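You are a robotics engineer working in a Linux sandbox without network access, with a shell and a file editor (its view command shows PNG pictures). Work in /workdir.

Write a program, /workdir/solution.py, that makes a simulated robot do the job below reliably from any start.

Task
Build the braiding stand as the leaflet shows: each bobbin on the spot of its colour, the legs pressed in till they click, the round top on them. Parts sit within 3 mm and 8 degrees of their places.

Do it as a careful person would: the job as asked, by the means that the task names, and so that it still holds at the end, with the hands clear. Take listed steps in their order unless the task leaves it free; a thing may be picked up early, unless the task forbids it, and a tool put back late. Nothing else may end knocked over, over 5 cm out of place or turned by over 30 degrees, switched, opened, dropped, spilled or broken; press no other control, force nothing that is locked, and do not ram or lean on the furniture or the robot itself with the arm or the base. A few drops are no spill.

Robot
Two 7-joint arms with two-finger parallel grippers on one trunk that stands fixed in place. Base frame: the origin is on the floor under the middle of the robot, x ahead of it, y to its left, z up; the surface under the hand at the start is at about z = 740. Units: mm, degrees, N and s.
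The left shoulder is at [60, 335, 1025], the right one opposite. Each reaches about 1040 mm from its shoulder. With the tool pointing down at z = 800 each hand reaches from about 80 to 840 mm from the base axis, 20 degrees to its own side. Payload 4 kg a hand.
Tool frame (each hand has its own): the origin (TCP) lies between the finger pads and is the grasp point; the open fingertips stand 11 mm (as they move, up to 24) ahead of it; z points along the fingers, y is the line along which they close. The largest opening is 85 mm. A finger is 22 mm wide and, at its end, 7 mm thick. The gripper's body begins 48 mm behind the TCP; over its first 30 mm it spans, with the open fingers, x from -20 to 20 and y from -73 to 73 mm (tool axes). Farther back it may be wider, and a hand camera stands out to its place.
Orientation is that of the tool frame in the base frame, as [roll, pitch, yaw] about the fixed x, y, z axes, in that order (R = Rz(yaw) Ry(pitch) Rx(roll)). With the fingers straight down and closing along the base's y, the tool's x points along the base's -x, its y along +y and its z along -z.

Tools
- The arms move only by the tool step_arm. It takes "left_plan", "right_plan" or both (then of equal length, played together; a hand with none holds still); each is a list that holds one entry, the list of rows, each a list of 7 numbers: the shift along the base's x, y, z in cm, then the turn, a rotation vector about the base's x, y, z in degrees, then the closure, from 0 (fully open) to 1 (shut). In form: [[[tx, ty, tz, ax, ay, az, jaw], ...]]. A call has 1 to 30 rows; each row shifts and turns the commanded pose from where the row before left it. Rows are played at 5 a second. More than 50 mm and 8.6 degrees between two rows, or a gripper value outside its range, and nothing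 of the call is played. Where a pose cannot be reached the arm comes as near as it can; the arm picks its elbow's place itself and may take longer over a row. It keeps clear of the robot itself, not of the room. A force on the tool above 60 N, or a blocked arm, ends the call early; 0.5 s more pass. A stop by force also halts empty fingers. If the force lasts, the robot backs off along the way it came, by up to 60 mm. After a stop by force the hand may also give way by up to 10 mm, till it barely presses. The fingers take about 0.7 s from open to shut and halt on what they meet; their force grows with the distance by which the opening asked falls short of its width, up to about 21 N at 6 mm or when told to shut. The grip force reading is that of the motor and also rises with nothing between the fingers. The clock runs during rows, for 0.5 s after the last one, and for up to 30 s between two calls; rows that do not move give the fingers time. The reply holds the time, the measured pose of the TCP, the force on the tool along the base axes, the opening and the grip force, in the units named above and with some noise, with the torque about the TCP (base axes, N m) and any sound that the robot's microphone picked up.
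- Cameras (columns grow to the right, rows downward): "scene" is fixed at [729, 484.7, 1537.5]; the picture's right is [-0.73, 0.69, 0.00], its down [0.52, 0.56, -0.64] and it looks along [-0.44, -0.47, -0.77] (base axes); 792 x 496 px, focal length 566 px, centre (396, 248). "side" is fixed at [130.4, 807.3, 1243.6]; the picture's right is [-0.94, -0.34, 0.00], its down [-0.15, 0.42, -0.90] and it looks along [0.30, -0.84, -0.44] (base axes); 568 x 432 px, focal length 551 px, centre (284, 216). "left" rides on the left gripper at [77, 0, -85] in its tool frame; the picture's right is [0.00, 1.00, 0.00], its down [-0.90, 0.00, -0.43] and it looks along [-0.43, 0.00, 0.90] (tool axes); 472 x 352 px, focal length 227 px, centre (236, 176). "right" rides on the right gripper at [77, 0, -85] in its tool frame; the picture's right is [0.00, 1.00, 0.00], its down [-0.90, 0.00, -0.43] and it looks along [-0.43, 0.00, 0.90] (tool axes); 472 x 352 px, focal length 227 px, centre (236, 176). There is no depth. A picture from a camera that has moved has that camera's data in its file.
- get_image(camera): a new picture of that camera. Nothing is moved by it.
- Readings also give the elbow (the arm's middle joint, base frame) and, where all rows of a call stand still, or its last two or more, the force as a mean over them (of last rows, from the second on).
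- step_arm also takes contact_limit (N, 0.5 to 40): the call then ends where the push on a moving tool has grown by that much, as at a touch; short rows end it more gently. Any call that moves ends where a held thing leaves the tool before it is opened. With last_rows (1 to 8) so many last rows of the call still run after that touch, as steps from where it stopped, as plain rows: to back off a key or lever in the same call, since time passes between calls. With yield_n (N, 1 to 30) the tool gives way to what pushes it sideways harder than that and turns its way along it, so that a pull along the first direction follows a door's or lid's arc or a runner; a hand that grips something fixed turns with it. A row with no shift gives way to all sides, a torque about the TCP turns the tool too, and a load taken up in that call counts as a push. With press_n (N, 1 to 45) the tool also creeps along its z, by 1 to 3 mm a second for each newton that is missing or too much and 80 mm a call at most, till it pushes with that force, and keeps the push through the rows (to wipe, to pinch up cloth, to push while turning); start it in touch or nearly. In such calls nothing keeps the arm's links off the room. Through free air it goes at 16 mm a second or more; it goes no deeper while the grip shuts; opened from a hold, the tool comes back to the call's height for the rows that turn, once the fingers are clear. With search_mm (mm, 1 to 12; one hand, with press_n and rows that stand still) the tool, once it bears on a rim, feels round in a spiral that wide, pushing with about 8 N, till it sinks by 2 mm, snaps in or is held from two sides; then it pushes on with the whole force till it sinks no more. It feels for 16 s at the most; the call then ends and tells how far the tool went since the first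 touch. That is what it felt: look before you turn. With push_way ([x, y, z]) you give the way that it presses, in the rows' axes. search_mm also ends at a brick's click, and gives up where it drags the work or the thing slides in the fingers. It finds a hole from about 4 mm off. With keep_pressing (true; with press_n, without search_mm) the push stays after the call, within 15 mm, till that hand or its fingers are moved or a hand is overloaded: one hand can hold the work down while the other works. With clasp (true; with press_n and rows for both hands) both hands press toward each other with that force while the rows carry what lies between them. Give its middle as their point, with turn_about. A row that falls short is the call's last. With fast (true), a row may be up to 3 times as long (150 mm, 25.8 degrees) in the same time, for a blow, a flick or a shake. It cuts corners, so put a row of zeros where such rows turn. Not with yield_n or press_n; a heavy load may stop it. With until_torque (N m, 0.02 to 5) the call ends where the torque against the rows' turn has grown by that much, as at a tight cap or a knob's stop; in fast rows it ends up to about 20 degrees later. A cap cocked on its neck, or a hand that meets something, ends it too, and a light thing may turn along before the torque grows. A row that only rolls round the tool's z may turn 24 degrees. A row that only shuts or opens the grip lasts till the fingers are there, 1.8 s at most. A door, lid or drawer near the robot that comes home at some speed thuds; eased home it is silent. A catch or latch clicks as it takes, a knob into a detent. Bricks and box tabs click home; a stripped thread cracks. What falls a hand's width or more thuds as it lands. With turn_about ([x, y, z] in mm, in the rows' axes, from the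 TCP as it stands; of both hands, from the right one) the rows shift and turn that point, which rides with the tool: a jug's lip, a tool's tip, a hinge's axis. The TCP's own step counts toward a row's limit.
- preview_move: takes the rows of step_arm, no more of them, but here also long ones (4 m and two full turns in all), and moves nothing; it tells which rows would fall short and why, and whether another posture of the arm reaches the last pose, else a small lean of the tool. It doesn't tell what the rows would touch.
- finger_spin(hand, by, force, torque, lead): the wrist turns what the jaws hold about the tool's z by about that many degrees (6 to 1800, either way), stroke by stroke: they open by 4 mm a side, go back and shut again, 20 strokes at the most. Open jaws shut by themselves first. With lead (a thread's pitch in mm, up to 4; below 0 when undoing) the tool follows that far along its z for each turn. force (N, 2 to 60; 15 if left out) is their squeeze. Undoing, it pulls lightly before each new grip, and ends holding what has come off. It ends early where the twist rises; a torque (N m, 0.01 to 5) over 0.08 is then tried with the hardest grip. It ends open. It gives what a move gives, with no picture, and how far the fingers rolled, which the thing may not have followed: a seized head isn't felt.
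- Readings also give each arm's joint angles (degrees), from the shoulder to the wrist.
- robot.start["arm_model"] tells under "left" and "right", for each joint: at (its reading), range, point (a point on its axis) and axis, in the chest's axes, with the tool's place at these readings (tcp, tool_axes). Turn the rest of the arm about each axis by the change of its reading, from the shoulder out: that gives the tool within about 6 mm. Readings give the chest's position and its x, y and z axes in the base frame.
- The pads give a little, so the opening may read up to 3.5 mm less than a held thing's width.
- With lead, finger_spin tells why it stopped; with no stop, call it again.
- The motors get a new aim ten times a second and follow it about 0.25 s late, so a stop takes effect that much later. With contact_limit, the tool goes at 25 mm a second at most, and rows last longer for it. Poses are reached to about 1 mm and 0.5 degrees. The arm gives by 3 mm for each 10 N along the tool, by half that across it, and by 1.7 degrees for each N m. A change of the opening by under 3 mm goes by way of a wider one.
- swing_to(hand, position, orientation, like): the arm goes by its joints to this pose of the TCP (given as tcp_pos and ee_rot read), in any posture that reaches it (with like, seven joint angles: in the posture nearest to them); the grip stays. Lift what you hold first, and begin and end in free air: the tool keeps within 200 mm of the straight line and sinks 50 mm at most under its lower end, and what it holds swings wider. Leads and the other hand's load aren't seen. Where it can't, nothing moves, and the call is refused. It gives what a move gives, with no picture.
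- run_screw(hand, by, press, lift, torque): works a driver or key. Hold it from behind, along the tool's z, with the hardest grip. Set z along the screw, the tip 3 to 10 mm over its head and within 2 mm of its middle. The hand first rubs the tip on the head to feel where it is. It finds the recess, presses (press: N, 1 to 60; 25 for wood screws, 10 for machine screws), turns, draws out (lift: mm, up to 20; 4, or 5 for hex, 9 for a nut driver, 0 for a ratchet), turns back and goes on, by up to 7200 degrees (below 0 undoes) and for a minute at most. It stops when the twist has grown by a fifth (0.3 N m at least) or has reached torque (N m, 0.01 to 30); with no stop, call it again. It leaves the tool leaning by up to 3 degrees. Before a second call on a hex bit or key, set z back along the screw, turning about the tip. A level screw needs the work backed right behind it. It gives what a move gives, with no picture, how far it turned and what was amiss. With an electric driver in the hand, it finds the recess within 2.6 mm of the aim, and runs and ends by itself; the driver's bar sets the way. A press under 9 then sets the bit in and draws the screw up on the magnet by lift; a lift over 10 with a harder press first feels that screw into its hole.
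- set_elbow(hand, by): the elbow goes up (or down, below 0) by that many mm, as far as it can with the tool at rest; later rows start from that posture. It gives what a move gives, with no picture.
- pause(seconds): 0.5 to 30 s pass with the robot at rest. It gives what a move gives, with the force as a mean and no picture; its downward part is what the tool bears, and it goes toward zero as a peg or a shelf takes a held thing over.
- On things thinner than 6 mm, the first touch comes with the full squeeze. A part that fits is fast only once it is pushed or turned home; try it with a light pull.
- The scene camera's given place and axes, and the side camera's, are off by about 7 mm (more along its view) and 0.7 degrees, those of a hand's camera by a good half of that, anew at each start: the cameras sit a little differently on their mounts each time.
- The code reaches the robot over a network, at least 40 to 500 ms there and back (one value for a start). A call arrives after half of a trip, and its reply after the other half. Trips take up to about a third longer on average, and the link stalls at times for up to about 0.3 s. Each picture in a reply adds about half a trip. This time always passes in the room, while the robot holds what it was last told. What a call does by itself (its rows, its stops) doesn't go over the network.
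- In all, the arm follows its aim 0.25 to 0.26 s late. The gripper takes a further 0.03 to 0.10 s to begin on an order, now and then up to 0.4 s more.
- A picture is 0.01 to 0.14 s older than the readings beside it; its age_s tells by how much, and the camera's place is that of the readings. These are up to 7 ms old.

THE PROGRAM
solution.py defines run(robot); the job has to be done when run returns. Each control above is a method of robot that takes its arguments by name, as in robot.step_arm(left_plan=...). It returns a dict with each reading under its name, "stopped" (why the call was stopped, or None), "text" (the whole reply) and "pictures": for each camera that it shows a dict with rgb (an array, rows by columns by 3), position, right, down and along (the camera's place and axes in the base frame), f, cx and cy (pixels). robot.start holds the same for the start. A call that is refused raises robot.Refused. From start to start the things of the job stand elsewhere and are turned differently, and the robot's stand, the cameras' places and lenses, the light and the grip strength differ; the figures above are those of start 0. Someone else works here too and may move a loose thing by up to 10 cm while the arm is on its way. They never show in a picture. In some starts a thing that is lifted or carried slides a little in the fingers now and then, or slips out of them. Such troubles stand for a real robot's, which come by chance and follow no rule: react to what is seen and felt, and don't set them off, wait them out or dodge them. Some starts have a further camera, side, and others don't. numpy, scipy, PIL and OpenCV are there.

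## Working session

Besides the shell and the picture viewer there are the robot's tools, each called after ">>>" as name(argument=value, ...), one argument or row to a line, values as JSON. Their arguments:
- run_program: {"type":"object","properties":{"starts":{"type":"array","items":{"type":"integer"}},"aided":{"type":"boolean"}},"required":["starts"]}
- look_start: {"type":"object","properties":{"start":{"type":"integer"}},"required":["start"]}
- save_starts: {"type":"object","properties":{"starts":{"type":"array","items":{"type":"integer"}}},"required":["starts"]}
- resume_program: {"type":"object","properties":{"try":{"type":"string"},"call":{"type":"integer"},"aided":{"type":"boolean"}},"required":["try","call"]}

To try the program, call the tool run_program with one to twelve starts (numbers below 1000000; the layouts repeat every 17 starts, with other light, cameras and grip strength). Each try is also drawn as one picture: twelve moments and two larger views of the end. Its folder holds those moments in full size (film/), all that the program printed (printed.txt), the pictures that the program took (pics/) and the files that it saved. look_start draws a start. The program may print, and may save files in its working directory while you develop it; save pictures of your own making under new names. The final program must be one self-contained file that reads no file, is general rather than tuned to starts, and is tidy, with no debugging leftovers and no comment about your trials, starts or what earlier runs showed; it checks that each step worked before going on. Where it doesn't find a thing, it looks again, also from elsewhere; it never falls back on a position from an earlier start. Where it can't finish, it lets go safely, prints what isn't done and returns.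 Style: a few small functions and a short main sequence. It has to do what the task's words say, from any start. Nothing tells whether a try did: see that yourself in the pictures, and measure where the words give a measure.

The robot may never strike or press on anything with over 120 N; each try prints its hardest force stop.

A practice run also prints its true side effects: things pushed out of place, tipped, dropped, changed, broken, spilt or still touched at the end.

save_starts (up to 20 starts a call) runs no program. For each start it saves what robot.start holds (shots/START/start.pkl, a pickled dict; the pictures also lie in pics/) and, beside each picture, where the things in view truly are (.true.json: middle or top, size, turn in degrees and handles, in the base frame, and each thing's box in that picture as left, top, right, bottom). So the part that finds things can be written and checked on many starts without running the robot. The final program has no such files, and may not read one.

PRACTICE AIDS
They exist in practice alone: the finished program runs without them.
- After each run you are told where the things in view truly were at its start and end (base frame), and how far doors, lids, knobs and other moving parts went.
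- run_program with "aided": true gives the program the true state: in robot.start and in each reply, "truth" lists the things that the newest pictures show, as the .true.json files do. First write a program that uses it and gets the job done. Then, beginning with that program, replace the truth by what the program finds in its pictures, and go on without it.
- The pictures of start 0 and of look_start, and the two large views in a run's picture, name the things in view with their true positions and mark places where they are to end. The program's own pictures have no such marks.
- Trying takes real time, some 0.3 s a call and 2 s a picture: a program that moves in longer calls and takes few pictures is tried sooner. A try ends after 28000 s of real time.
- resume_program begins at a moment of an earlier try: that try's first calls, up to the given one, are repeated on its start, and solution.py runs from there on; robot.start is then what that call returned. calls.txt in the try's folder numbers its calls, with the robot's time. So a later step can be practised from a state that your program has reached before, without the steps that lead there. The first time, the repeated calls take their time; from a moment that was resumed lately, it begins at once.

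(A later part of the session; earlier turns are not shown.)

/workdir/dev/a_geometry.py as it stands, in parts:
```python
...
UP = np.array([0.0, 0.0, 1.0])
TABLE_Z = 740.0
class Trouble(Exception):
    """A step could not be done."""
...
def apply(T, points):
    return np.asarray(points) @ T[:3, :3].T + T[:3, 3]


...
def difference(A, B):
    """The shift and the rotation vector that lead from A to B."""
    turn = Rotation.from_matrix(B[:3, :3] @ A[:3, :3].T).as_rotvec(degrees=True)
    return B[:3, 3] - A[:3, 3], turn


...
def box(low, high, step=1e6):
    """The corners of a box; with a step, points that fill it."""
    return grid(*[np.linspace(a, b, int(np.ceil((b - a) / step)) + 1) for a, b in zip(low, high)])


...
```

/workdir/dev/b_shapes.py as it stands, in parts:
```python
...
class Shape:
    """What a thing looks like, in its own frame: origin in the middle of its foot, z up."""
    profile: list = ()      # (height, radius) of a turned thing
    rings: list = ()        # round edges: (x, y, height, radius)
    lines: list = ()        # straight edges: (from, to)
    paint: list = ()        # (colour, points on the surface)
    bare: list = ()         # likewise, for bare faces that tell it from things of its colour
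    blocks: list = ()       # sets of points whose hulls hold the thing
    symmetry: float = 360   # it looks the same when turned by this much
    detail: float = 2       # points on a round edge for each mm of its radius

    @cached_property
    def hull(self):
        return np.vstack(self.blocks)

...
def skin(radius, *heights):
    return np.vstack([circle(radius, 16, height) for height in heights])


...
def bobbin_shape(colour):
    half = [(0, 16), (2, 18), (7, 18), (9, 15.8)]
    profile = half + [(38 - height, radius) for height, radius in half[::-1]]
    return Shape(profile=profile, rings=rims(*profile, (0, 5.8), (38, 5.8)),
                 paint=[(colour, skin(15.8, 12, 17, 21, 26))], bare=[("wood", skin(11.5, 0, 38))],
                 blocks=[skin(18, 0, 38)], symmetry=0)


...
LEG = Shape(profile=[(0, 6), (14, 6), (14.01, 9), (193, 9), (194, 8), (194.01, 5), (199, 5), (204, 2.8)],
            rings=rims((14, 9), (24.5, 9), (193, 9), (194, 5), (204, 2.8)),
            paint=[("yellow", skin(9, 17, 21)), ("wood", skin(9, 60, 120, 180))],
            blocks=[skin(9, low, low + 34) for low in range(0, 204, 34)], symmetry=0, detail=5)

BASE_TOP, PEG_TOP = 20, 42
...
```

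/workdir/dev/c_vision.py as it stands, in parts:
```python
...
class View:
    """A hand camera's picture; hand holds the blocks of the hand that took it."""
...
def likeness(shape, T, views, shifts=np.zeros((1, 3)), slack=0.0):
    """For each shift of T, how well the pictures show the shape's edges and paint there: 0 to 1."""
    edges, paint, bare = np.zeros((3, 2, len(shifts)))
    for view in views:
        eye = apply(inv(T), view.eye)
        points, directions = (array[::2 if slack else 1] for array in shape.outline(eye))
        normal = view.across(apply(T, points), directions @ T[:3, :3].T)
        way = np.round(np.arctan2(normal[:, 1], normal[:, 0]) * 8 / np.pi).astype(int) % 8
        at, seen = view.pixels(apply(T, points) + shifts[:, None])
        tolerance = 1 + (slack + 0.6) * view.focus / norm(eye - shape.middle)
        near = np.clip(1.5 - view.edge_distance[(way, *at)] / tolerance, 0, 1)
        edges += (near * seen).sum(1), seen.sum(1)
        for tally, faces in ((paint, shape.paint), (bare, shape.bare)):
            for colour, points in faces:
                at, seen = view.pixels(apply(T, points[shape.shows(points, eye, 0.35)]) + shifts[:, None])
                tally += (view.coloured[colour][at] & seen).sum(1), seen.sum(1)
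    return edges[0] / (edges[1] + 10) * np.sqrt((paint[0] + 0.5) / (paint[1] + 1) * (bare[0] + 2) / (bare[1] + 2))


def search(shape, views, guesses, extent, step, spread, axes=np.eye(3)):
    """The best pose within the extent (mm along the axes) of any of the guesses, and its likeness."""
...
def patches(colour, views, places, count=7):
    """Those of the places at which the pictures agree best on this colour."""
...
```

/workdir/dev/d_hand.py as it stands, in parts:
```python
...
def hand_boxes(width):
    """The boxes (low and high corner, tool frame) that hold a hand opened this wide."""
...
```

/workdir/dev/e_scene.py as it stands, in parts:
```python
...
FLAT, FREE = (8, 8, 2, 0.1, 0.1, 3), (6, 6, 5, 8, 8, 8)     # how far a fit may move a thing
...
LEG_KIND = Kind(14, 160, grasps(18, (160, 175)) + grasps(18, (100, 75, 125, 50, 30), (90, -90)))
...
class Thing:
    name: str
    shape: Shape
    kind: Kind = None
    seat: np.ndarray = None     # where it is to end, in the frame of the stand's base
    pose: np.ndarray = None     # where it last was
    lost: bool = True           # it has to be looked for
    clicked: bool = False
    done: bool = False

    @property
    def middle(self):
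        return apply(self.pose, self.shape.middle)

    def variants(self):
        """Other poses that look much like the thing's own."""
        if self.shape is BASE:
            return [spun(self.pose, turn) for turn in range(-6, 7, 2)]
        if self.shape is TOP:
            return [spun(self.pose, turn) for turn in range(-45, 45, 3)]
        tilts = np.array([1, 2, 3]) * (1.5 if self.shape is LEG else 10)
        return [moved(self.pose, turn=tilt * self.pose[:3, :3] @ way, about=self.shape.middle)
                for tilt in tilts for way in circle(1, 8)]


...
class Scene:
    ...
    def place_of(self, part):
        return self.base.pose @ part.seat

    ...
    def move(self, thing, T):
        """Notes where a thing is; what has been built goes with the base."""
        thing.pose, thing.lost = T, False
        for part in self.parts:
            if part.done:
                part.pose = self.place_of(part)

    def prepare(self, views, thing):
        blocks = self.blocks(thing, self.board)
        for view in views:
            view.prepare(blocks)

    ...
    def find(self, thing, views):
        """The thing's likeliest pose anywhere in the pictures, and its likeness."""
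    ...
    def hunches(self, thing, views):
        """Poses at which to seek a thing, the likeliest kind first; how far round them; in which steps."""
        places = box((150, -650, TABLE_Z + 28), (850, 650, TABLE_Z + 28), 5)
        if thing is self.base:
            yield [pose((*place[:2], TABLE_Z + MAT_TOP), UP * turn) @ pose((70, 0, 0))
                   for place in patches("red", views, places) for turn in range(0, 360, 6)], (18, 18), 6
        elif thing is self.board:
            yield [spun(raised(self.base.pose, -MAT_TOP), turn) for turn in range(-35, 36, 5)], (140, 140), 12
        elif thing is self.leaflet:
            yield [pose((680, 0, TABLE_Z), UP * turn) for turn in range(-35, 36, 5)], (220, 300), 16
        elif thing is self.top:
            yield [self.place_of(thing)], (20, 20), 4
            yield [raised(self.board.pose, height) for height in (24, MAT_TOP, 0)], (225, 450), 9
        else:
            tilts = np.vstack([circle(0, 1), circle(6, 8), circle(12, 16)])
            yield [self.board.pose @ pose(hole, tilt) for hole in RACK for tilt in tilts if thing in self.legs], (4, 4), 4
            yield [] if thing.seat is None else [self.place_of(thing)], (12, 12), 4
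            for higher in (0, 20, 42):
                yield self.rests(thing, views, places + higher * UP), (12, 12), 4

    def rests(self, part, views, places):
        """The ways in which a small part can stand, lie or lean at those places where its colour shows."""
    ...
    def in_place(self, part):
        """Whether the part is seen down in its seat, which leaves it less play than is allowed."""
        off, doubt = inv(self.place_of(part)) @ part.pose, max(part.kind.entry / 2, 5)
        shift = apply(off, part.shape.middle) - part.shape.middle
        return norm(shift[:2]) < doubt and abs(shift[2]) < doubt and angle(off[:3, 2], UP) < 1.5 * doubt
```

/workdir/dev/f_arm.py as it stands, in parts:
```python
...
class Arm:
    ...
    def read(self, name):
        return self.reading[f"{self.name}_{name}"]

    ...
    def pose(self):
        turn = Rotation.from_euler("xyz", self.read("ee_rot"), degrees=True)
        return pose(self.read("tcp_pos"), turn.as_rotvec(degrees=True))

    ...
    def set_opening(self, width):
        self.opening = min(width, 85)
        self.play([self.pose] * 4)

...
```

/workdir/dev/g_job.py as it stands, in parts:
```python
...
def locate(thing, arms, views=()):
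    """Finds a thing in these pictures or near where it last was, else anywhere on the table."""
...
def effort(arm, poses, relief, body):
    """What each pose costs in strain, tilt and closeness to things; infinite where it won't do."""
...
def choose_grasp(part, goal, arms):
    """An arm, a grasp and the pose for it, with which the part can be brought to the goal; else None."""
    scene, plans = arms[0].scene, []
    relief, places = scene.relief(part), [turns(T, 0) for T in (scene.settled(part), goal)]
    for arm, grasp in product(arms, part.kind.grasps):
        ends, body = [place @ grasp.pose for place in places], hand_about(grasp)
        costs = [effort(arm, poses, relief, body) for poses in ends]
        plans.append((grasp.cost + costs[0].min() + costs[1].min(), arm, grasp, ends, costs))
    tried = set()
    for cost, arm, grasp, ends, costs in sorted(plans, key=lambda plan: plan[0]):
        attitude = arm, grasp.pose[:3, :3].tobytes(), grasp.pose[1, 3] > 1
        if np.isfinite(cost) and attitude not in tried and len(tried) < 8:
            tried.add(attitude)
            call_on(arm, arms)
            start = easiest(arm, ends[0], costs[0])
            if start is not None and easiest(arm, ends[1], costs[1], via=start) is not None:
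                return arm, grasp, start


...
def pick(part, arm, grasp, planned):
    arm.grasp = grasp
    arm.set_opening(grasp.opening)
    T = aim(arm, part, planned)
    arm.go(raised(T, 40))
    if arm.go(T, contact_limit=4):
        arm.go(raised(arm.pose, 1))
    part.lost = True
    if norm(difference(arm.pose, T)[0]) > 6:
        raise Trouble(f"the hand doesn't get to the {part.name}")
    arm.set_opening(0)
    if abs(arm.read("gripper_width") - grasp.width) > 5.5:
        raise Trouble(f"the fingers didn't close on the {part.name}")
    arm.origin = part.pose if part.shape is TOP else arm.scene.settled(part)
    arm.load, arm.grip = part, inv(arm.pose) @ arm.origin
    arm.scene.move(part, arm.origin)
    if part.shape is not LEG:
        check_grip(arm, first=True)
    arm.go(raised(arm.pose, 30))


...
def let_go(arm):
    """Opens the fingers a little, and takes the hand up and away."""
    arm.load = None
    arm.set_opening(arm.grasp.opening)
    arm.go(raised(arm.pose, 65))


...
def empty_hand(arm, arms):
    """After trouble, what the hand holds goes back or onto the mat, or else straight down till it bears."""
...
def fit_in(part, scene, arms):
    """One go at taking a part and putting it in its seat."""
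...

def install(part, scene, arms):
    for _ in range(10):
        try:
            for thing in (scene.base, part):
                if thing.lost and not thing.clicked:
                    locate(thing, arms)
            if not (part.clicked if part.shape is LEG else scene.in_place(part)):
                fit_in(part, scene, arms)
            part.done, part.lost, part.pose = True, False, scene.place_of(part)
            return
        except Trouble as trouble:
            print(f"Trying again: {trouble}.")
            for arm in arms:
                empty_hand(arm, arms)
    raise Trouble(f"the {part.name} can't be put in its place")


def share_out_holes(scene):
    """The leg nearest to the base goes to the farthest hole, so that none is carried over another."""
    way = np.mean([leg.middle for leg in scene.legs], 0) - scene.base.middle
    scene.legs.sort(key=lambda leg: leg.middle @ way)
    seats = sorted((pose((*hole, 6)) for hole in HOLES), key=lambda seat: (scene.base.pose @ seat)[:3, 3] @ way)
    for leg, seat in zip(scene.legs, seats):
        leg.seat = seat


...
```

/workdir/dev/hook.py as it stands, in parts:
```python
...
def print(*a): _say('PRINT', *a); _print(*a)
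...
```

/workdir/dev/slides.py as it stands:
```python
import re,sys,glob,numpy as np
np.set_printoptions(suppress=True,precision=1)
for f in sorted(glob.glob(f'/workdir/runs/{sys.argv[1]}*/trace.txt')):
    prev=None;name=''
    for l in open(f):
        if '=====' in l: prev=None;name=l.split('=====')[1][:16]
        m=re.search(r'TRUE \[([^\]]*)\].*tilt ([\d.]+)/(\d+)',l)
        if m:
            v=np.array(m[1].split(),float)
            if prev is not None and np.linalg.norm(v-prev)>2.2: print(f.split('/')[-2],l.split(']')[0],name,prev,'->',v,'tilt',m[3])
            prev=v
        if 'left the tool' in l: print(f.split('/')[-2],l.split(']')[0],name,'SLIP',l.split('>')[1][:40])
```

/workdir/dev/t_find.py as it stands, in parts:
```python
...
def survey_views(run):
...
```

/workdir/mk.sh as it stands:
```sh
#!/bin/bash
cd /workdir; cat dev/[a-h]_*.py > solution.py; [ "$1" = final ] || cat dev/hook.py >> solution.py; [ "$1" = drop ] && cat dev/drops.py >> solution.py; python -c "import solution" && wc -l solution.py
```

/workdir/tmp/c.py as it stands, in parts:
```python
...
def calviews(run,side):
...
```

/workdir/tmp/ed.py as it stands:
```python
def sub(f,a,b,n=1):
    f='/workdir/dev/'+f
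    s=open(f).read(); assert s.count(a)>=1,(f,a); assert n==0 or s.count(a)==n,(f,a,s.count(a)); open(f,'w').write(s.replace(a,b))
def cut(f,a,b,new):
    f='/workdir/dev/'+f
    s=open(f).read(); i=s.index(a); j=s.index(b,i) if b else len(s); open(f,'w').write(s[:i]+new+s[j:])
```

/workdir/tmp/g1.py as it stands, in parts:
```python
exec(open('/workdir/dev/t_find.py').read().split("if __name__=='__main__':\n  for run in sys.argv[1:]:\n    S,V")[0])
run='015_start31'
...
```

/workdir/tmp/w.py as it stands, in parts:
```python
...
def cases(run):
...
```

View /workdir/tmp/v.png

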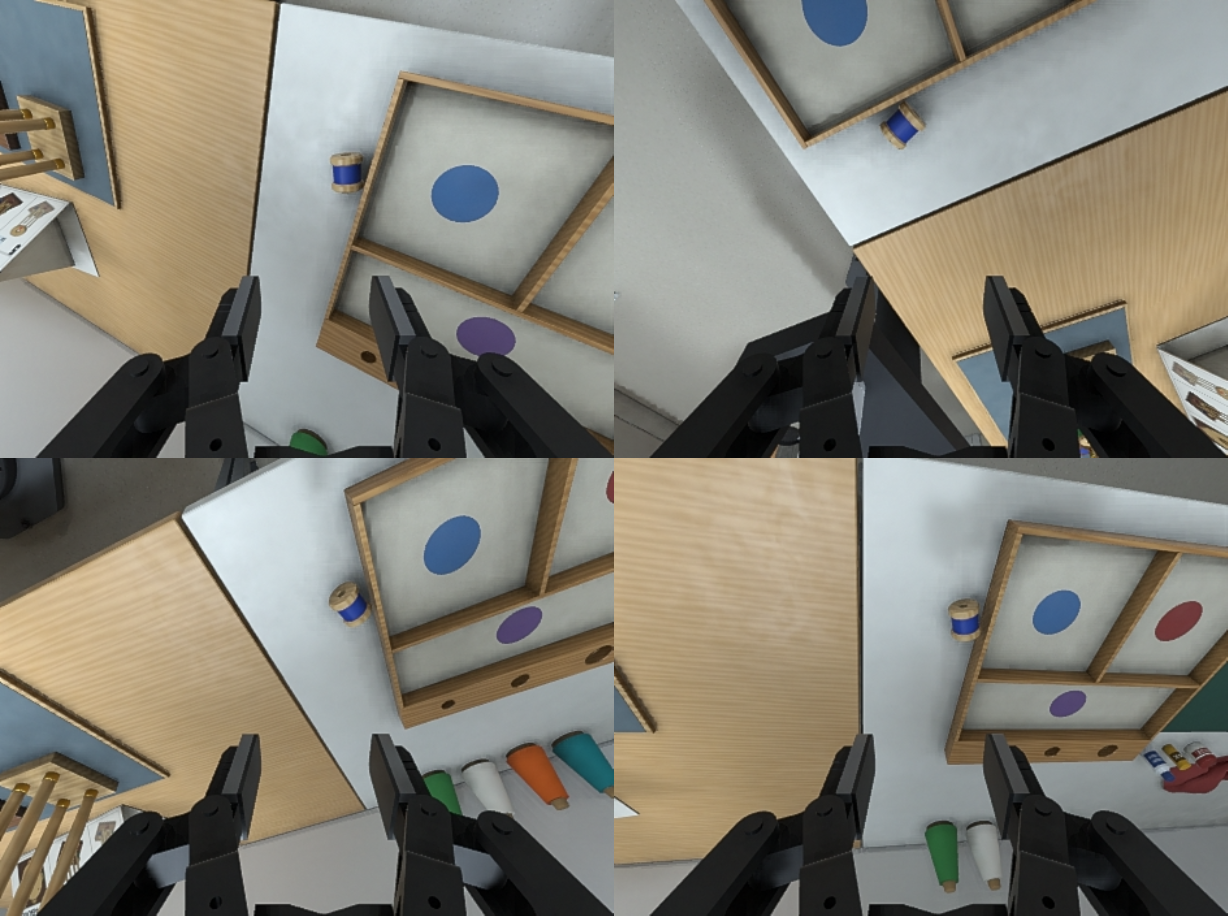

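```bash
cd /workdir; for b in 012 013 014 015; do python dev/slides.py $b; done 2>&1 | cut -c1-130; grep -B8 "slipped" runs/012_start4/trace.txt | cut -c1-220 | head -30; cat runs/010_start7/printed.txt | head -30
```

```text
012_start2 [165 245s p52  blue bobbin lef [0.1 0.4 5.5] -> [-0.3  0.2  9.9] tilt 1
012_start4 [337 438s p99  leg 3 left [458 [16.4  0.  80.4] -> [33.7 -1.  73.5] tilt 18
012_start4 [360 478s p107  leg 3 left [458 SLIP  heard: thud, thud | stopped in row 12 (
012_start4 [389 519s p115  leg 3 left [387 [-2.3  1.2 82. ] -> [-4.2  2.2 81.2] tilt 2
012_start6 [145 239s p48  green bobbin ri [-2.2  0.5 17.5] -> [-2.6 -0.4 21.5] tilt 1
013_start12 [240 407s p69  leg 1 left [609 [-1.1  0.5 79.9] -> [-2.2  0.6 77.9] tilt 1
013_start4 [213 300s p61  leg 1 left [409 [ 1.3  0.3 81.8] -> [ 1.   0.3 79.1] tilt 3
013_start5 [285 369s p77  leg 3 left [460 [ 3.1  0.2 80.6] -> [-0.9 -0.1 81.3] tilt 10
013_start5 [512 893s p162  leg 4 right [32 SLIP  stopped in row 1 (right hand): the held
Traceback (most recent call last):
  File "/workdir/dev/slides.py", line 12, in <module>
    if 'left the tool' in l: print(f.split('/')[-2],l.split(']')[0],name,'SLIP',l.split('>')[1][:40])
                                                                                ~~~~~~~~~~~~^^^
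IndexError: list index out of range
014_start16 [105 191s p35  red bobbin left [-0.8  0.2  7.4] -> [-0.9 -1.8 33.1] tilt 9
014_start16 [113 208s p36  red bobbin left [-0.9 -1.8 33.1] -> [-0.3  0.3 25.3] tilt 13
014_start16 [243 376s p71  blue bobbin rig [ 0.3 -0.5  7.3] -> [ 0.6 -0.2 10.9] tilt 0
015_start23 [162 266s p51  yellow bobbin l [1.5 0.  7.3] -> [ 1.9 -0.  11.1] tilt 0
015_start24 [76 180s p27  counterweight l SLIP  stopped in row 6 (left hand): the held 
015_start25 [132 222s p43  green bobbin ri [-2.   0.   6.7] -> [-1.2  0.4 24.3] tilt 3
015_start26 [234 352s p64  blue bobbin rig [-2.6 -0.1  8.8] -> [ 2.1 -0.  25.6] tilt 1
015_start33 [348 510s p88  round top right [  1.  -46.7  13.5] -> [  0.2 -46.9  16.4] tilt 4
[326 428s p96] confirm leg 3 True 0.78 at [458.1 -54.7 862.9] tilt 0.9/0 err [-0.9 -0.7  2.9] 
[329 430s p97] confirm leg 3 True 0.79 at [458.3 -54.3 861.5] tilt 0.1/0 err [-0.7 -0.3  1.5] 
[334 437s p98] check_grip 0.47/0.75 w 17.8 grip [13.7 -0.6 80.4] TRUE [16.4  0.  80.4] axis [-14.8   0.2] at [472.2 -50.1 906.9] tilt 15.2/16 err [-2.8 -0.1 -0.1] off [44.1 11.7 52. ] 
[337 438s p99] check_grip 0.39/0.69 w 17.8 grip [32.3 -0.9 74. ] TRUE [33.7 -1.  73.5] axis [-31.5   0.7] at [470.7 -43.9 913.9] tilt 18.3/18 err [-1.3 -0.9 -0.1] off [44.7 26.6 60.7] 
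[337 438s p99] confirm base False 0.14 at [411.8 -96.4 771.4] tilt 0.1/18 err [-47.2 -21.4 -42.6] 
[349 456s p103] find base False 0.08 at [411.8 -96.4 771.4] tilt 0.1/24 err [ 49.8  47.6 -66.6] 
[359 472s p107] find base False 0.06 at [411.8 -96.4 771.4] tilt 0.1/21 err [ 118.8 -185.4  -96.6] 
[360 478s p107]    > heard: thud, thud | stopped in row 12 (left hand): the held thing left the tool {} [[-0.1, 0.8, 0.3]]
[360 478s p107] PRINT the leg 3 slipped out of the fingers
[10 18s p4] find base True 0.86 at [406.2 -44.8 776.9] tilt 0.0/0 err [-3.8  0.2  3.9] 
[20 38s p8] calibrate [-0.8 -0.1  8.7 -0.2  0.3 -0.2] [0.91, 0.88, 0.91, 0.88] 
[29 54s p12] find base True 0.81 at [406.4 -43.  771.3] tilt 0.0/0 err [-3.6  2.  -1.7] 
[39 72s p16] calibrate [-2.2  2.4 -1.2  0.  -0.  -0.2] [0.85, 0.83, 0.89, 0.84] 
[39 72s p16] find board True 0.59 at [386.9 -45.1 754.7] tilt 0.2/0 err [-3.1 -0.1 -1.3] 
[39 72s p16] find leaflet True 0.76 at [588.8   2.4 876.2] tilt 0.0/0 err [-94.2  -6.6   3.2] 
[39 72s p16] find round top True 0.77 at [ 455.8 -290.3  770.6] tilt 1.2/0 err [ 0.8 -0.3 -2.4] 
[39 72s p16] find leg 1 True 0.72 at [409.4 214.7 860.6] tilt 0.3/0 err [-0.6 -0.3  0.6] 
[39 72s p16] find leg 2 True 0.72 at [479.3 154.7 860.3] tilt 0.2/0 err [-0.7 -0.3  0.3] 
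[39 72s p16] find leg 3 True 0.72 at [409.5 154.8 860.3] tilt 0.1/0 err [-0.5 -0.2  0.3] 
[39 72s p16] find leg 4 True 0.75 at [479.  214.6 860.3] tilt 0.3/0 err [-1.  -0.4  0.3] 
[39 72s p16] find red bobbin True 0.66 at [ 379.4 -399.6  771.5] tilt 2.6/0 err [ 1.4 -0.6  0.5] 
[39 72s p16] find green bobbin True 0.72 at [ 332.8 -186.   771.9] tilt 3.3/0 err [ 0.8 -1.   0.9] 
[39 72s p16] find yellow bobbin True 0.65 at [439.3 300.6 772.2] tilt 0.6/0 err [-0.7 -0.4  1.2] (3s)
[39 72s p16] find blue bobbin True 0.58 at [324.6 280.8 772. ] tilt 2.8/0 err [-0.4 -0.2  1. ] 
[39 72s p16] find counterweight True 0.55 at [ 267.9 -141.6  775.1] tilt 0.6/0 err [-0.1 -0.6 -0.9] (3s)
[41 72s p16] choose_grasp ===== counterweight left [ 267.9 -141.6  785.1] z [  0.   0. -10.] posture [524.7  44.3 113.6] 
[44 100s p17] confirm counterweight True 0.74 at [ 268.7 -141.5  772.5] tilt 0.4/0 err [ 0.7 -0.5 -3.5] 
[47 103s p18] confirm counterweight True 0.75 at [ 269.3 -141.4  771.7] tilt 0.8/0 err [ 1.3 -0.4 -4.3] 
[52 111s p19] check_grip 0.65/0.64 w 28.2 grip [-0.6 -0.5 33.4] axis [-1.  -0.2] at [ 270.1 -142.1  817.5] tilt 1.1/0 err [ 2.1 -0.1 -3.5] off [-139.8  -97.1   29.7] 
[55 114s p20] check_grip 0.52/0.54 w 28.2 grip [-0.5 -0.1 34.4] axis [-1.  -0.3] at [409.1 -45.  834.7] tilt 0.3/1 err [ 1.1  2.  -4.3] off [-0.2  0.1 46.7] 
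[55 114s p20] confirm base True 0.89 at [409.6 -45.5 772.7] tilt 0.1/0 err [-0.4 -0.5 -0.3] 
[58 118s p21] check_grip 0.62/0.62 w 28.2 grip [-1.2 -0.4 35.3] axis [-1.2 -0.4] at [409.1 -45.  800.6] tilt 0.5/1 err [ 2.1  2.  -5.4] off [-0.6  0.3 12.9] 
[60 120s p22] check_grip 0.64/0.61 w 28.2 grip [-0.3  0.2 34.1] axis [-1.2 -0.5] at [409.5 -46.  802.1] tilt 0.1/1 err [ 1.5  1.  -3.9] off [-0.5 -0.3 14.1] 
[62 122s p23] check_grip 0.68/0.69 w 28.2 grip [-0.8  0.1 34.6] axis [-1.1 -0.4] at [410.2 -44.7 800. ] tilt 0.2/1 err [ 1.2  2.3 -4. ] off [ 0.6  0.6 12. ] 
[64 123s p24] check_grip 0.68/0.63 w 28.2 grip [-0.3 -0.4 34.3] axis [-1.1 -0.4] at [409.7 -46.4 802.1] tilt 0.2/1 err [ 1.7  0.6 -3.9] off [ 0.1 -0.9 14. ] 
[65 126s p24]    > stopped in row 1 (left hand): the force on the tool changed by as much as was asked; the commanded pose now lies on the row's line, as far along as the tool got {'contact_limit': 5} [[0.7, 0.9, -1.3]]
[65 126s p24] insert True short 2.8 
[68 129s p25] confirm counterweight True 0.61 at [408.7 -46.9 790.5] tilt 3.2/0 err [-1.3 -1.9  2.5] 
the counterweight isn't in its place
```

```bash
cd /workdir; for k in "leg" "bobbin" "counterweight" "top" "board" "leaflet"; do echo $k $(cat runs/01[4567]*/trace.txt | grep " p16\] find" | grep $k | sed -E 's/.* ([01]\.[0-9][0-9]) at.*/\1/' | sort -n | head -12); done; grep -n "find leg" runs/016_start34/trace.txt | cut -c1-160; cat dev/t_find.py; cat runs/017*/trace.txt | grep -E "short by|REFUSED|another grasp|insert False" | cut -c1-220
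```

```text
leg 0.59 0.60 0.60 0.61 0.61 0.62 0.63 0.63 0.63 0.64 0.64 0.64
bobbin 0.36 0.43 0.45 0.46 0.46 0.46 0.47 0.48 0.48 0.49 0.49 0.49
counterweight 0.44 0.50 0.50 0.51 0.51 0.52 0.56 0.56 0.57 0.58 0.58 0.58
top 0.61 0.67 0.71 0.74 0.74 0.75 0.75 0.75 0.76 0.76 0.76 0.76
board 0.56 0.56 0.58 0.58 0.59 0.60 0.60 0.60 0.60 0.60 0.60 0.60
leaflet 0.63 0.65 0.69 0.69 0.70 0.71 0.72 0.73 0.74 0.74 0.74 0.74
9:[43 96s p16] find leg 1 0.76 at [409.9 265.  860.4] tilt 0.2/0 err [-0.1 -0.   0.4] 
10:[43 96s p16] find leg 2 0.76 at [479.9 204.8 860.6] tilt 0.1/0 err [-0.1 -0.2  0.6] (3s)
11:[43 96s p16] find leg 3 0.75 at [410.1 205.  860.4] tilt 0.1/0 err [0.1 0.  0.4] 
12:[43 96s p16] find leg 4 0.77 at [479.6 264.9 860.5] tilt 0.1/0 err [-0.4 -0.1  0.5] 
108:[329 646s p88] find leg 2 0.45 at [578.6  61.  744.5] tilt 86.8/90 err [  7.6 -13.   -4.5] (23s)
112:[337 688s p92] find leg 2 0.51 at [572.4  73.8 748.8] tilt 89.3/90 err [ 1.4 -0.2 -0.2] (20s)
116:[345 727s p96] find leg 2 0.64 at [ 219.2 -185.9  744.1] tilt 89.8/0 err [-148.8 -148.9 -115.9] (8s)
120:[354 762s p100] find leg 2 0.60 at [515.2  86.8 778.2] tilt 90.4/90 err [-55.8  12.8  29.2] (6s)
125:[371 806s p106] find leg 2 0.65 at [473.  253.9 867.4] tilt 5.2/0 err [ -7.  -11.1   7.4] (6s)
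129:[394 854s p112] find leg 2 0.54 at [585.2  71.4 742.2] tilt 89.8/90 err [14.2 -2.6 -6.8] (17s)
133:[402 889s p116] find leg 2 0.48 at [571.9  73.4 747.6] tilt 90.5/90 err [ 0.9 -0.6 -1.4] (19s)
137:[410 926s p120] find leg 2 0.65 at [231.9 -72.  754.2] tilt 90.0/0 err [-136.1  -35.  -105.8] (7s)
142:[434 984s p126] find leg 2 0.44 at [518.3 182.  777.6] tilt 89.7/0 err [ 38.3 -83.  -82.4] (17s)
143:[445 1024s p130] find leg 2 0.38 at [572.1  72.7 750.3] tilt 89.1/90 err [ 1.1 -1.3  1.3] (37s)
144:[454 1071s p134] find leg 2 0.37 at [562.   72.8 755.9] tilt 83.5/90 err [-9.  -1.2  6.9] (43s)
145:[463 1122s p138] find leg 2 0.45 at [580.7  74.  747.4] tilt 91.0/90 err [ 9.7 -0.  -1.6] (69s)
146:[471 1166s p142] find leg 2 0.46 at [580.5  74.  748.1] tilt 90.6/90 err [ 9.5  0.  -0.9] (99s)
exec(open('/workdir/tmp/c.py').read().split("if __name__")[0])
class A: pass
def survey_views(run):
    S=Scene();V=[];arms={}
    for side in ('right','left'):
        a=A();a.scene=S;a.lens=Lens();P=calviews(run,side)[:8];arms[side]=a
        vs=[View(p,a.lens,[apply(T,box(*b)) for b in hand_boxes(w)[:7]]) for n,p,T,w,t in P]
        T,sc=max((S.find(S.base,[v]) for v in vs[:4]),key=lambda p:p[1])
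        ok=tune(a,vs[4:],T);V+=vs
        if not ok: print('TUNE FAILED')
    truth=[t for side in arms for q in calviews(run,side)[:8] for t in q[4]]
    return S,V,truth
if __name__=='__main__':
  for run in sys.argv[1:]:
    S,V,truth=survey_views(run);out=[]
    for th in S.things[1:]:
        T,sc=S.find(th,V);S.move(th,T);key=th.name.split()[0]
        tt=[t for t in truth if key in t['name']]
        if th.kind and tt:
            t=min(tt,key=lambda t:norm(th.middle-t['centre']));out.append(f"{key[:5]} {sc:.2f} e{norm(th.middle-t['centre']):.0f} t{abs(angle(T[:3,2],UP)-t['tilt']):.0f}")
        else: out.append(f"{key[:5]} {sc:.2f}")
    print(run,'|'.join(out),flush=True)
[132 283s p35]    > right hand would fall short: row 15, 16, 17, 18, 19, 20, 21, 22, 23, 24, 25, 26, 27, 28, 29, 30 (row 15: joint 6, 7 at its end (1 is at the shoulder); short by 7.0 mm and {} [None]
[133 283s p35]    > right hand would fall short: row 15, 16, 17, 18, 19, 20, 21, 22, 23, 24, 25, 26, 27, 28, 29, 30 (row 15: joint 7 at its end (1 is at the shoulder); short by 3.0 mm and 2. {} [None]
[102 226s p28]    > left hand would fall short: row 29 (row 29: the arm would meet the robot's body; short by 73.0 mm and 8.0 degrees; another posture of the arm reaches the last pose) {} [None]
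[103 226s p28]    > right hand would fall short: row 26 (row 26: the arm would meet the robot's body; short by 31.0 mm and 14.0 degrees; another posture of the arm reaches the last pose) {} [None]
[104 226s p28]    > right hand would fall short: row 26, 27, 28, 29, 30 (row 26: the arm would meet the robot's body; short by 4.0 mm and 2.0 degrees; another posture of the arm reaches the  {} [None]
[105 226s p28]    > left hand would fall short: row 26, 27, 28, 29, 30 (row 26: the arm would meet the robot's body; short by 34.0 mm and 15.0 degrees; another posture of the arm reaches the {} [None]
[106 226s p28]    > left hand would fall short: row 21, 22, 23, 24, 25, 26, 27, 28, 29, 30 (row 21: joint 6, 7 at its end (1 is at the shoulder); short by 20.0 mm and 12.0 degrees; another p {} [None]
[107 226s p28]    > right hand would fall short: row 26 (row 26: the arm would meet the robot's body; short by 31.0 mm and 14.0 degrees; another posture of the arm reaches the last pose) {} [None]
[108 226s p28]    > left hand would fall short: row 29 (row 29: the arm would meet the robot's body; short by 73.0 mm and 8.0 degrees; another posture of the arm reaches the last pose) {} [None]
[109 226s p28]    > right hand would fall short: row 26, 27, 28, 29, 30 (row 26: the arm would meet the robot's body; short by 4.0 mm and 2.0 degrees; another posture of the arm reaches the  {} [None]
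[110 226s p28]    > left hand would fall short: row 21, 22, 23, 24, 25, 26, 27, 28, 29, 30 (row 21: joint 6, 7 at its end (1 is at the shoulder); short by 20.0 mm and 12.0 degrees; another p {} [None]
[111 226s p28]    > left hand would fall short: row 26, 27, 28, 29, 30 (row 26: the arm would meet the robot's body; short by 34.0 mm and 15.0 degrees; another posture of the arm reaches the {} [None]
[112 226s p28]    > right hand would fall short: row 26, 27, 28, 29, 30 (row 26: the arm would meet the robot's body; short by 4.0 mm and 2.0 degrees; another posture of the arm reaches the  {} [None]
[113 226s p28]    > left hand would fall short: row 29 (row 29: the arm would meet the robot's body; short by 66.0 mm and 7.0 degrees; another posture of the arm reaches the last pose) {} [None]
[324 554s p75]    > left hand out of reach, approached as far as the arm can: row 1 (row 1: joint 4, 7 at its end (1 is at the shoulder); short by 12.0 mm and 0.0 degrees) {} [[-1.4, -1.0, 0.9]]
[335 575s p78]    > left hand would fall short: row 14, 15, 16, 17, 18, 19, 20, 21, 22, 23, 24, 25, 26, 27, 28, 29, 30 (row 14: joint 1, 7 at its end (1 is at the shoulder); short by 9.0 mm  {} [None]
[336 575s p78]    > left hand would fall short: row 15, 16, 17, 18, 19, 20, 21, 22, 23, 24, 25, 26, 27, 28, 29, 30 (row 15: joint 1, 7 at its end (1 is at the shoulder); short by 8.0 mm and  {} [None]
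[484 779s p105]    > right hand out of reach, approached as far as the arm can: row 14 (row 14: joint 4 at its end (1 is at the shoulder); short by 17.0 mm and 0.0 degrees) {} [[0.1, 0.2, -0.8]]
[485 780s p105]    > right hand out of reach, approached as far as the arm can: row 1 (row 1: joint 4 at its end (1 is at the shoulder); short by 34.0 mm and 0.0 degrees) {} [[0.4, 0.8, -1.7]]
[253 531s p61] PRINT Trying again: the blue bobbin needs another grasp.
[450 764s p101]    > right hand out of reach, approached as far as the arm can: row 10 (row 10: joint 4 at its end (1 is at the shoulder); short by 8.0 mm and 3.0 degrees) {} [[0.2, 0.7, -1.4]]
[451 764s p101]    > right hand out of reach, approached as far as the arm can: row 1 (row 1: joint 4 at its end (1 is at the shoulder); short by 18.0 mm and 7.0 degrees) {} [[0.0, -0.8, -1.8]]
[235 459s p59]    > right hand would fall short: row 24, 25, 26, 27 (row 24: the arm would meet the other arm; short by 5.0 mm and 0.0 degrees; no clear posture reaches the last pose from he {} [None]
[381 573s p88]    > right hand out of reach, approached as far as the arm can: row 10 (row 10: joint 4 at its end (1 is at the shoulder); short by 18.0 mm and 0.0 degrees) {} [[0.4, 0.7, -1.9]]
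[161 272s p43]    > right hand would fall short: row 20, 21, 22, 23, 24, 25, 26, 27, 28, 29, 30 (row 20: joint 5, 7 at its end (1 is at the shoulder); short by 13.0 mm and 7.0 degrees; anoth {} [None]
```

```bash
cd /workdir; cat tmp/c.py | head -40; cat dev/case.py | head -30
```

```text
exec(open('/workdir/dev/case.py').read())
def calviews(run,side):
    L=pickle.load(open(f'/workdir/runs/{run}/log.pkl','rb'))
    out=[];last=L[0][2]
    for n,(nm,kw,o) in enumerate(L):
        if nm=='step_arm': last=o
        if nm=='get_image' and kw['camera']==side:
            T=pose(last[side+'_tcp_pos'],Rotation.from_euler('xyz',last[side+'_ee_rot'],degrees=True).as_rotvec(degrees=True))
            out.append((n,o['pictures'][side],T,last[side+'_gripper_width'],o.get('truth',[])))
    return out
if __name__=='__main__':
  for run in sys.argv[1:]:
    C=cases(run)
    for side in ('left','right'):
        cs=[c for c in C if c['side']==side]
        if not cs: continue
        lens=Lens(cs[0]['mount'].copy(),cs[0]['cast'])
        P=calviews(run,side)[4:8]
        V=[View(p,lens,[apply(T,box(*b)) for b in hand_boxes(w)[:7]]) for n,p,T,w,t in P]
        base=cs[0]['base']
        near=[c for c in cs if not c['first'] and ('bobbin' in c['name'] or 'weight' in c['name'])][:4:3]
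        for c in near:
            c['view'].lens=lens; c['view'].prepare(c['blocks']+[apply(c['tool']@c['grip'],b) for b in c['shape'].blocks])
        V2=V+[c['view'] for c in near]
        m0=np.r_[difference(pose(),lens.mount)]
        def inhand():
            e=[]
            for c in cs:
                if c['shape'] in (LEG,TOP): continue
                v=View(c['pic'],lens,c['view'].hand);v.prepare(c['blocks'])
                tt=([t for t in c['truth'] if c['name'].split()[0] in t['name']] or [None])[0]
                if not tt: continue
                T=c['tool']@c['grip'];T=moved(T,tt['centre']-apply(T,c['shape'].middle))
                T,s=search(c['shape'],[v],[T],(3,3,3),1.5,(3,3,3,1,1,1))
                e.append(c['tool'][:3,:3].T@(apply(T,c['shape'].middle)-tt['centre']))
            return np.median(e,0) if e else None
        e0=inhand()
        B=calibrate(lens,V2,[search(BASE,[v],[base],(6,6,0),3,FLAT)[0] for v in V2])
        tb=[t for t in P[0][4] if 'base' in t['name']][0]['centre']
        print(run,side,'old',m0,'inhand',e0,'\n     new',np.r_[difference(pose(),lens.mount)],'inhand',inhand(),'base err',apply(B,BASE.middle)-tb,len(near),flush=True)
exec(open('/workdir/dev/off.py').read())
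def cases(run):
    L=pickle.load(open(f'/workdir/runs/{run}/log.pkl','rb')); C=pickle.load(open(f'/workdir/runs/{run}/cases.pkl','rb'))
    S=Scene()
    for c in C:
        o=L[c['n']][2]; c['pic']=o['pictures'][c['side']]; c['truth']=o.get('truth',[]); c['shape']=[p for p in S.parts if p.name==c['name']][0].shape
        c['view']=View(c['pic'],Lens(c['mount'],c['cast']),[apply(c['tool'],box(*b)) for b in hand_boxes(c['width'])[:7]])
    return C
```

```bash
cd /workdir; cat > tmp/l1.py <<'EOF'
exec(open('/workdir/dev/t_find.py').read().split("if __name__=='__main__':\n  for run in sys.argv[1:]:\n    S,V")[0])
LEG2=replace(LEG,paint=[("yellow", skin(9, 17, 21))],bare=[("wood", skin(9, 60, 120, 180))])
for run in sys.argv[1:]:
    S,V,truth=survey_views(run);out=[]
    for th in S.things[1:8]:
        T,sc=S.find(th,V);S.move(th,T)
        if th.shape is LEG: out.append(f"{sc:.2f}/{likeness(LEG2,T,V)[0]:.2f}")
    # phantom: a fifth leg
    x=Thing('leg 5',LEG,LEG_KIND);S.things.append(x);S.legs.append(x)
    for th in S.things[8:-1]:
        T,sc=S.find(th,V);S.move(th,T)
    T,sc=S.find(x,V);out.append(f"phantom {sc:.2f}/{likeness(LEG2,T,V)[0]:.2f} {apply(T,LEG.middle)} {T[:3,2]}")
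    print(run,out,flush=True)
EOF
(python tmp/l1.py 016_start34 017_start52 017_start53 > tmp/a.txt 2>&1 &) ; python tmp/l1.py 017_start56 017_start57 017_start59; cat tmp/a.txt
```

```text
017_start56 ['0.69/0.69', '0.67/0.64', '0.65/0.64', '0.74/0.73', 'phantom 0.40/0.29 [516.43 144.37 865.39] [-0.1  -0.08  0.99]']
017_start57 ['0.71/0.69', '0.72/0.71', '0.69/0.68', '0.73/0.72', 'phantom 0.44/0.31 [ 420.33 -409.32  747.94] [-0.09 -1.    0.01]']
017_start59 ['0.73/0.72', '0.69/0.66', '0.73/0.72', '0.69/0.67', 'phantom 0.46/0.33 [519.97 148.65 866.1 ] [-0.07 -0.04  1.  ]']
016_start34 ['0.76/0.75', '0.76/0.75', '0.75/0.75', '0.77/0.77', 'phantom 0.44/0.32 [283.85 411.45 761.39] [-0.09  0.99 -0.06]']
017_start52 ['0.75/0.75', '0.75/0.74', '0.75/0.74', '0.77/0.77', 'phantom 0.29/0.12 [498.19 194.61 853.93] [-0.08 -0.15  0.99]']
017_start53 ['0.73/0.73', '0.71/0.68', '0.71/0.70', '0.69/0.66', 'phantom 0.45/0.10 [ 377.44 -100.55  744.2 ] [ 0.05 -1.    0.03]']
```

```bash
cd /workdir; cat > tmp/l2.py <<'EOF'
exec(open('/workdir/tmp/c.py').read().split("if __name__")[0])
LEG2=replace(LEG,paint=[("yellow", skin(9, 17, 21))],bare=[("wood", skin(9, 60, 120, 180))])
for run in sys.argv[1:]:
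    C=cases(run);out=[];aims=[];prev=None
    for c in C:
        if c['shape'] is LEG:
            v=c['view'];v.prepare(c['blocks']);T=c['tool']@c['grip']
            out.append(likeness(LEG2,T,[v])[0]/likeness(LEG,T,[v])[0])
            if prev!=c['name']:
                P=[p for p in calviews(run,c['side']) if p[0]<c['n']][-2:]
                V=[View(p,v.lens,[apply(T,box(*b)) for b in hand_boxes(w)[:7]]) for n,p,T,w,t in P]
                for x in V: x.prepare(c['blocks'])
                t=min([t for t in P[-1][4] if 'leg' in t['name']],key=lambda t:norm(np.array(t['centre'][:2])-P[-1][2][:2,3]))
                T=search(LEG,V,[pose(np.array(t['centre'])-LEG.middle)],(3,3,3),3,FREE)[0]
                aims.append((likeness(LEG,T,V)[0],likeness(LEG2,T,V)[0]))
        prev=c['name']
    print(run,np.array(out),np.array(aims).ravel(),flush=True)
EOF
python tmp/l2.py 017_start52 017_start53 017_start57 017_start59 017_start63 017_start65 017_start67 015_start18 015_start23 015_start25
```

```text
017_start52 [0.74 0.74 0.73 0.73 0.73 0.74 0.73 0.73 0.73] [0.76 0.55 0.8  0.58 0.75 0.54 0.75 0.54]
017_start53 [0.73 0.73 0.77 0.77 0.77 0.73 0.73 0.73 0.73 0.73 0.73] [0.73 0.53 0.66 0.5  0.78 0.56 0.77 0.55]
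017_start57 [0.74 0.73 0.73 0.73 0.73 0.73 0.73 0.73] [0.79 0.57 0.78 0.57 0.81 0.59 0.78 0.56]
017_start59 [0.73 0.73 0.73 0.73 0.73 0.73 0.73 0.73 0.73 0.73] [0.75 0.54 0.76 0.55 0.75 0.54 0.75 0.54]
017_start63 [0.73 0.73 0.73 0.73 0.73 0.77 0.82 0.82 0.82 0.82 0.73 0.73 1.   1.  ] [0.71 0.52 0.67 0.52 0.77 0.56 0.69 0.52]
017_start65 [0.73 0.74 0.73 0.73 0.73 0.73 0.73 0.74 0.74 0.73 0.73] [0.77 0.56 0.75 0.54 0.74 0.54 0.75 0.54]
017_start67 [0.73 0.73 0.73 0.73 0.73 0.73 0.73 0.74 0.73 0.73 0.73 0.73 0.73] [0.8  0.58 0.79 0.57 0.82 0.6  0.82 0.59]
015_start18 [0.73 0.73 0.75 0.73 0.73 0.73 0.73 0.73 0.73 0.73 0.73 0.73 0.73 0.73 0.73] [0.69 0.5  0.73 0.53 0.73 0.53 0.75 0.54]
015_start23 [0.73 0.73 0.73 0.73 0.73 0.73 0.73 0.73 0.73 0.73 0.73 0.73] [0.78 0.57 0.81 0.59 0.76 0.55 0.74 0.54]
015_start25 [0.73 0.73 0.73 0.73 0.73 0.73 0.73 0.73 0.73 0.73 0.74 0.74 0.73 0.73 0.73 0.73] [0.8  0.58 0.8  0.58 0.76 0.55 0.79 0.57]
```

```bash
cd /workdir; mkdir -p old/v17; cp dev/[a-g]_*.py old/v17/; cat > tmp/e1.py <<'EOF'
exec(open('/workdir/tmp/ed.py').read())
sub('b_shapes.py','    bare: list = ()         # likewise, for bare faces that tell it from things of its colour','    marks: list = ()        # likewise, for the faces that tell it from other things of its colour')
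sub('b_shapes.py','bare=[("wood", skin(11.5, 0, 38))]','marks=[("wood", skin(11.5, 0, 38))]')
sub('b_shapes.py','''("wood", skin(9, 60, 120, 180))],
''','''("wood", skin(9, 60, 120, 180))],
            marks=[("yellow", skin(9, 17, 21))],
''')
sub('c_vision.py','edges, paint, bare = np','edges, paint, marks = np')
sub('c_vision.py','(bare, shape.bare)','(marks, shape.marks)')
sub('c_vision.py','''    return edges[0] / (edges[1] + 10) * np.sqrt((paint[0] + 0.5) / (paint[1] + 1) * (bare[0] + 2) / (bare[1] + 2))
''','''    colouring = (paint[0] + 0.5) / (paint[1] + 1) * (marks[0] + 2) / (marks[1] + 2)
    return edges[0] / (edges[1] + 10) * np.sqrt(colouring)
''')
sub('e_scene.py','''        places = box((150, -650, TABLE_Z + 28), (850, 650, TABLE_Z + 28), 5)
''','''        places = box((150, -950, TABLE_Z + 28), (1000, 950, TABLE_Z + 28), 5)
        is_near = (abs(places[:, :2]) <= (850, 650)).all(1)
        near, far = places[is_near], places[~is_near]
''')
sub('e_scene.py','patches("red", views, places)','patches("red", views, near)')
sub('e_scene.py','''            for higher in (0, 20, 42):
                yield self.rests(thing, views, places + higher * UP), (12, 12), 4
''','''            for region in (near, near + 20 * UP, near + 42 * UP, far - 10 * UP):
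                yield self.rests(thing, views, region), (12, 12), 4
''')
EOF
python tmp/e1.py; cat > tmp/l3.py <<'EOF'
exec(open('/workdir/dev/t_find.py').read().split("if __name__=='__main__':\n  for run in sys.argv[1:]:\n    S,V")[0])
run='017_start56'
S,V,truth=survey_views(run)
for th in S.things[1:]:
    t=time.time();T,sc=S.find(th,V);S.move(th,T);print(th.name,round(sc,2),th.middle,round(time.time()-t))
for p in [S.weight,*S.bobbins[:3]]: p.done=True;p.pose=S.place_of(p)
lens={'right':V[0].lens,'left':V[8].lens}
allv=sorted([(n,View(p,lens[s],[apply(T,box(*b)) for b in hand_boxes(w)[:7]])) for s in lens for n,p,T,w,t in calviews(run,s) if 270<n<=340],key=lambda t:t[0])
print([n for n,v in allv])
b=S.bobbins[3]
for k in (4,8,12,16):
    t=time.time();T,sc=S.find(b,[v for n,v in allv[:k]]);print(k,sc,apply(T,b.shape.middle),time.time()-t)
for k in ((0,4),(8,12),(16,20)):
    t=time.time();T,sc=S.find(b,[v for n,v in allv[k[0]:k[1]]]);print(k,sc,apply(T,b.shape.middle),time.time()-t)
EOF
python tmp/l3.py
```

```text
board 0.65 [437.22 -45.45 755.35] 3
leaflet 0.82 [681.   -48.35 876.86] 3
round top 0.75 [ 505.64 -291.67  770.95] 4
leg 1 0.69 [530.18 154.88 860.64] 5
leg 2 0.64 [460.16 155.1  860.75] 5
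leg 3 0.72 [529.61 214.5  860.89] 5
leg 4 0.71 [459.93 214.55 860.63] 5
red bobbin 0.58 [ 313.94 -427.42  760.8 ] 25
green bobbin 0.68 [ 380.41 -268.69  773.67] 5
yellow bobbin 0.73 [341.36 179.27 772.53] 7
blue bobbin 0.49 [617.83 253.51 765.25] 27
counterweight 0.56 [312.77 -66.73 774.75] 22
[275, 278, 281, 284, 289, 292, 295, 298, 301, 304, 307, 310, 315, 318, 321, 324, 327, 330, 333, 336, 339]
4 0.25255703607827296 [459.33 -72.43 783.42] 4.555588483810425
8 0.4100385049664038 [386.53 731.65 753.66] 10.88070011138916
12 0.4100385049664038 [386.53 731.65 753.66] 15.613973379135132
16 0.6011395792779678 [386.99 720.98 757.8 ] 22.966482877731323
(0, 4) 0.25255703607827296 [459.33 -72.43 783.42] 3.7664308547973633
(8, 12) 0.0624205573944406 [ 458.99 -120.32  767.  ] 4.559698820114136
(16, 20) 0.25480267851000044 [ 440.41 -103.64  787.39] 4.874279737472534
```

```bash
cd /workdir; cat > tmp/e2.py <<'EOF'
exec(open('/workdir/tmp/ed.py').read())
sub('e_scene.py','''    lost: bool = True           # it has to be looked for
''','''    missed: np.ndarray = None   # the tool's pose at a grasp that has just failed
    lost: bool = True           # it has to be looked for
''')
sub('g_job.py','''        costs = [effort(arm, poses, relief, body) for poses in ends]
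''','''        costs = [effort(arm, poses, relief, body) for poses in ends]
        if part.missed is not None and norm(ends[0][0, :3, 3] - part.missed[:3, 3]) < 40:
            costs[0][abs(ends[0][:, :3, 1] @ part.missed[:3, 1]) > 0.9] = np.inf
''')
sub('g_job.py','''    part.lost = True
    if norm(difference(arm.pose, T)[0]) > 6:''','''    part.lost, part.missed = True, T
    if norm(difference(arm.pose, T)[0]) > 6:''')
sub('g_job.py','''    arm.load, arm.grip = part, inv(arm.pose) @ arm.origin
''','''    arm.load, arm.grip, part.missed = part, inv(arm.pose) @ arm.origin, None
''')
sub('g_job.py','''    part.lost = True
    raise Trouble(f"no hand can''','''    part.lost, part.missed = True, None
    raise Trouble(f"no hand can''')
sub('g_job.py','''        arm.load = None
        if arm.read("gripper_width") > 8:''','''        arm.load = None
        arm.set_opening(0)
        if arm.read("gripper_width") > 8:''')
cut('g_job.py','def install(','def share_out','''def install(part, scene, arms):
    """Tries till the part is in its seat, or till the same trouble keeps coming up."""
    troubles = []
    while not part.done:
        try:
            for thing in (scene.base, part):
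                if thing.lost and not thing.clicked:
                    locate(thing, arms)
            if not (part.clicked if part.shape is LEG else scene.in_place(part)):
                fit_in(part, scene, arms)
            part.done, part.lost, part.pose = True, False, scene.place_of(part)
        except Trouble as trouble:
            for arm in arms:
                empty_hand(arm, arms)
            troubles.append(str(trouble))
            if troubles.count(str(trouble)) == 5 or len(troubles) == 15:
                raise
            print(f"Trying again: {trouble}.")


''')
EOF
python tmp/e2.py; ./mk.sh
```

```text
1346 solution.py
```

>>> resume_program(
  try="017_start56",
  call=272,
  aided=true,
)

```text
start 56: the program ran to its end; ended at 1249 s after 337 calls; force stops 0; side effects: none; picture: runs/018_start56/film.png
truly, at the start (base frame, mm): round braiding top middle [505.0, -290.0, 773.0], turned -90.0 degrees; red silk bobbin middle [313.0, -426.0, 759.0], turned 75.0 degrees; blue silk bobbin middle [617.0, 254.0, 763.0], turned 123.0 degrees; yellow silk bobbin middle [341.0, 179.0, 771.0], turned -105.0 degrees; green silk bobbin middle [380.0, -267.0, 771.0], turned -152.0 degrees; brass counterweight middle [313.0, -66.0, 776.0], turned -36.0 degrees; stand leg middle [460.0, 215.0, 860.0], turned -90.0 degrees; stand leg middle [460.0, 155.0, 860.0], turned -90.0 degrees; stand leg middle [530.0, 215.0, 860.0], turned -90.0 degrees; stand leg middle [530.0, 155.0, 860.0], turned -90.0 degrees; braiding stand base middle [460.0, -45.0, 773.0], turned -90.0 degrees; braiding stand board middle [440.0, -45.0, 756.0], turned -90.0 degrees; braiding stand leaflet middle [773.0, -29.0, 873.0], turned -79.0 degrees
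truly, at the end (base frame, mm): round braiding top middle [461.0, -45.0, 961.0], turned 0.0 degrees; red silk bobbin middle [391.0, -46.0, 791.0], turned 165.0 degrees; blue silk bobbin middle [462.0, -116.0, 791.0], turned 3.0 degrees; yellow silk bobbin middle [532.0, -45.0, 791.0], turned -142.0 degrees; green silk bobbin middle [461.0, 24.0, 791.0], turned -122.0 degrees; brass counterweight middle [461.0, -46.0, 788.0], turned -6.0 degrees; stand leg middle [419.0, -4.0, 860.0], turned -120.0 degrees; stand leg middle [419.0, -88.0, 860.0], turned -105.0 degrees; stand leg middle [503.0, -3.0, 860.0], turned -105.0 degrees; stand leg middle [503.0, -87.0, 860.0], turned -105.0 degrees
Trying again: the hand doesn't get to the blue bobbin.
Trying again: the blue bobbin had to be moved first.
The braiding stand is built.
```

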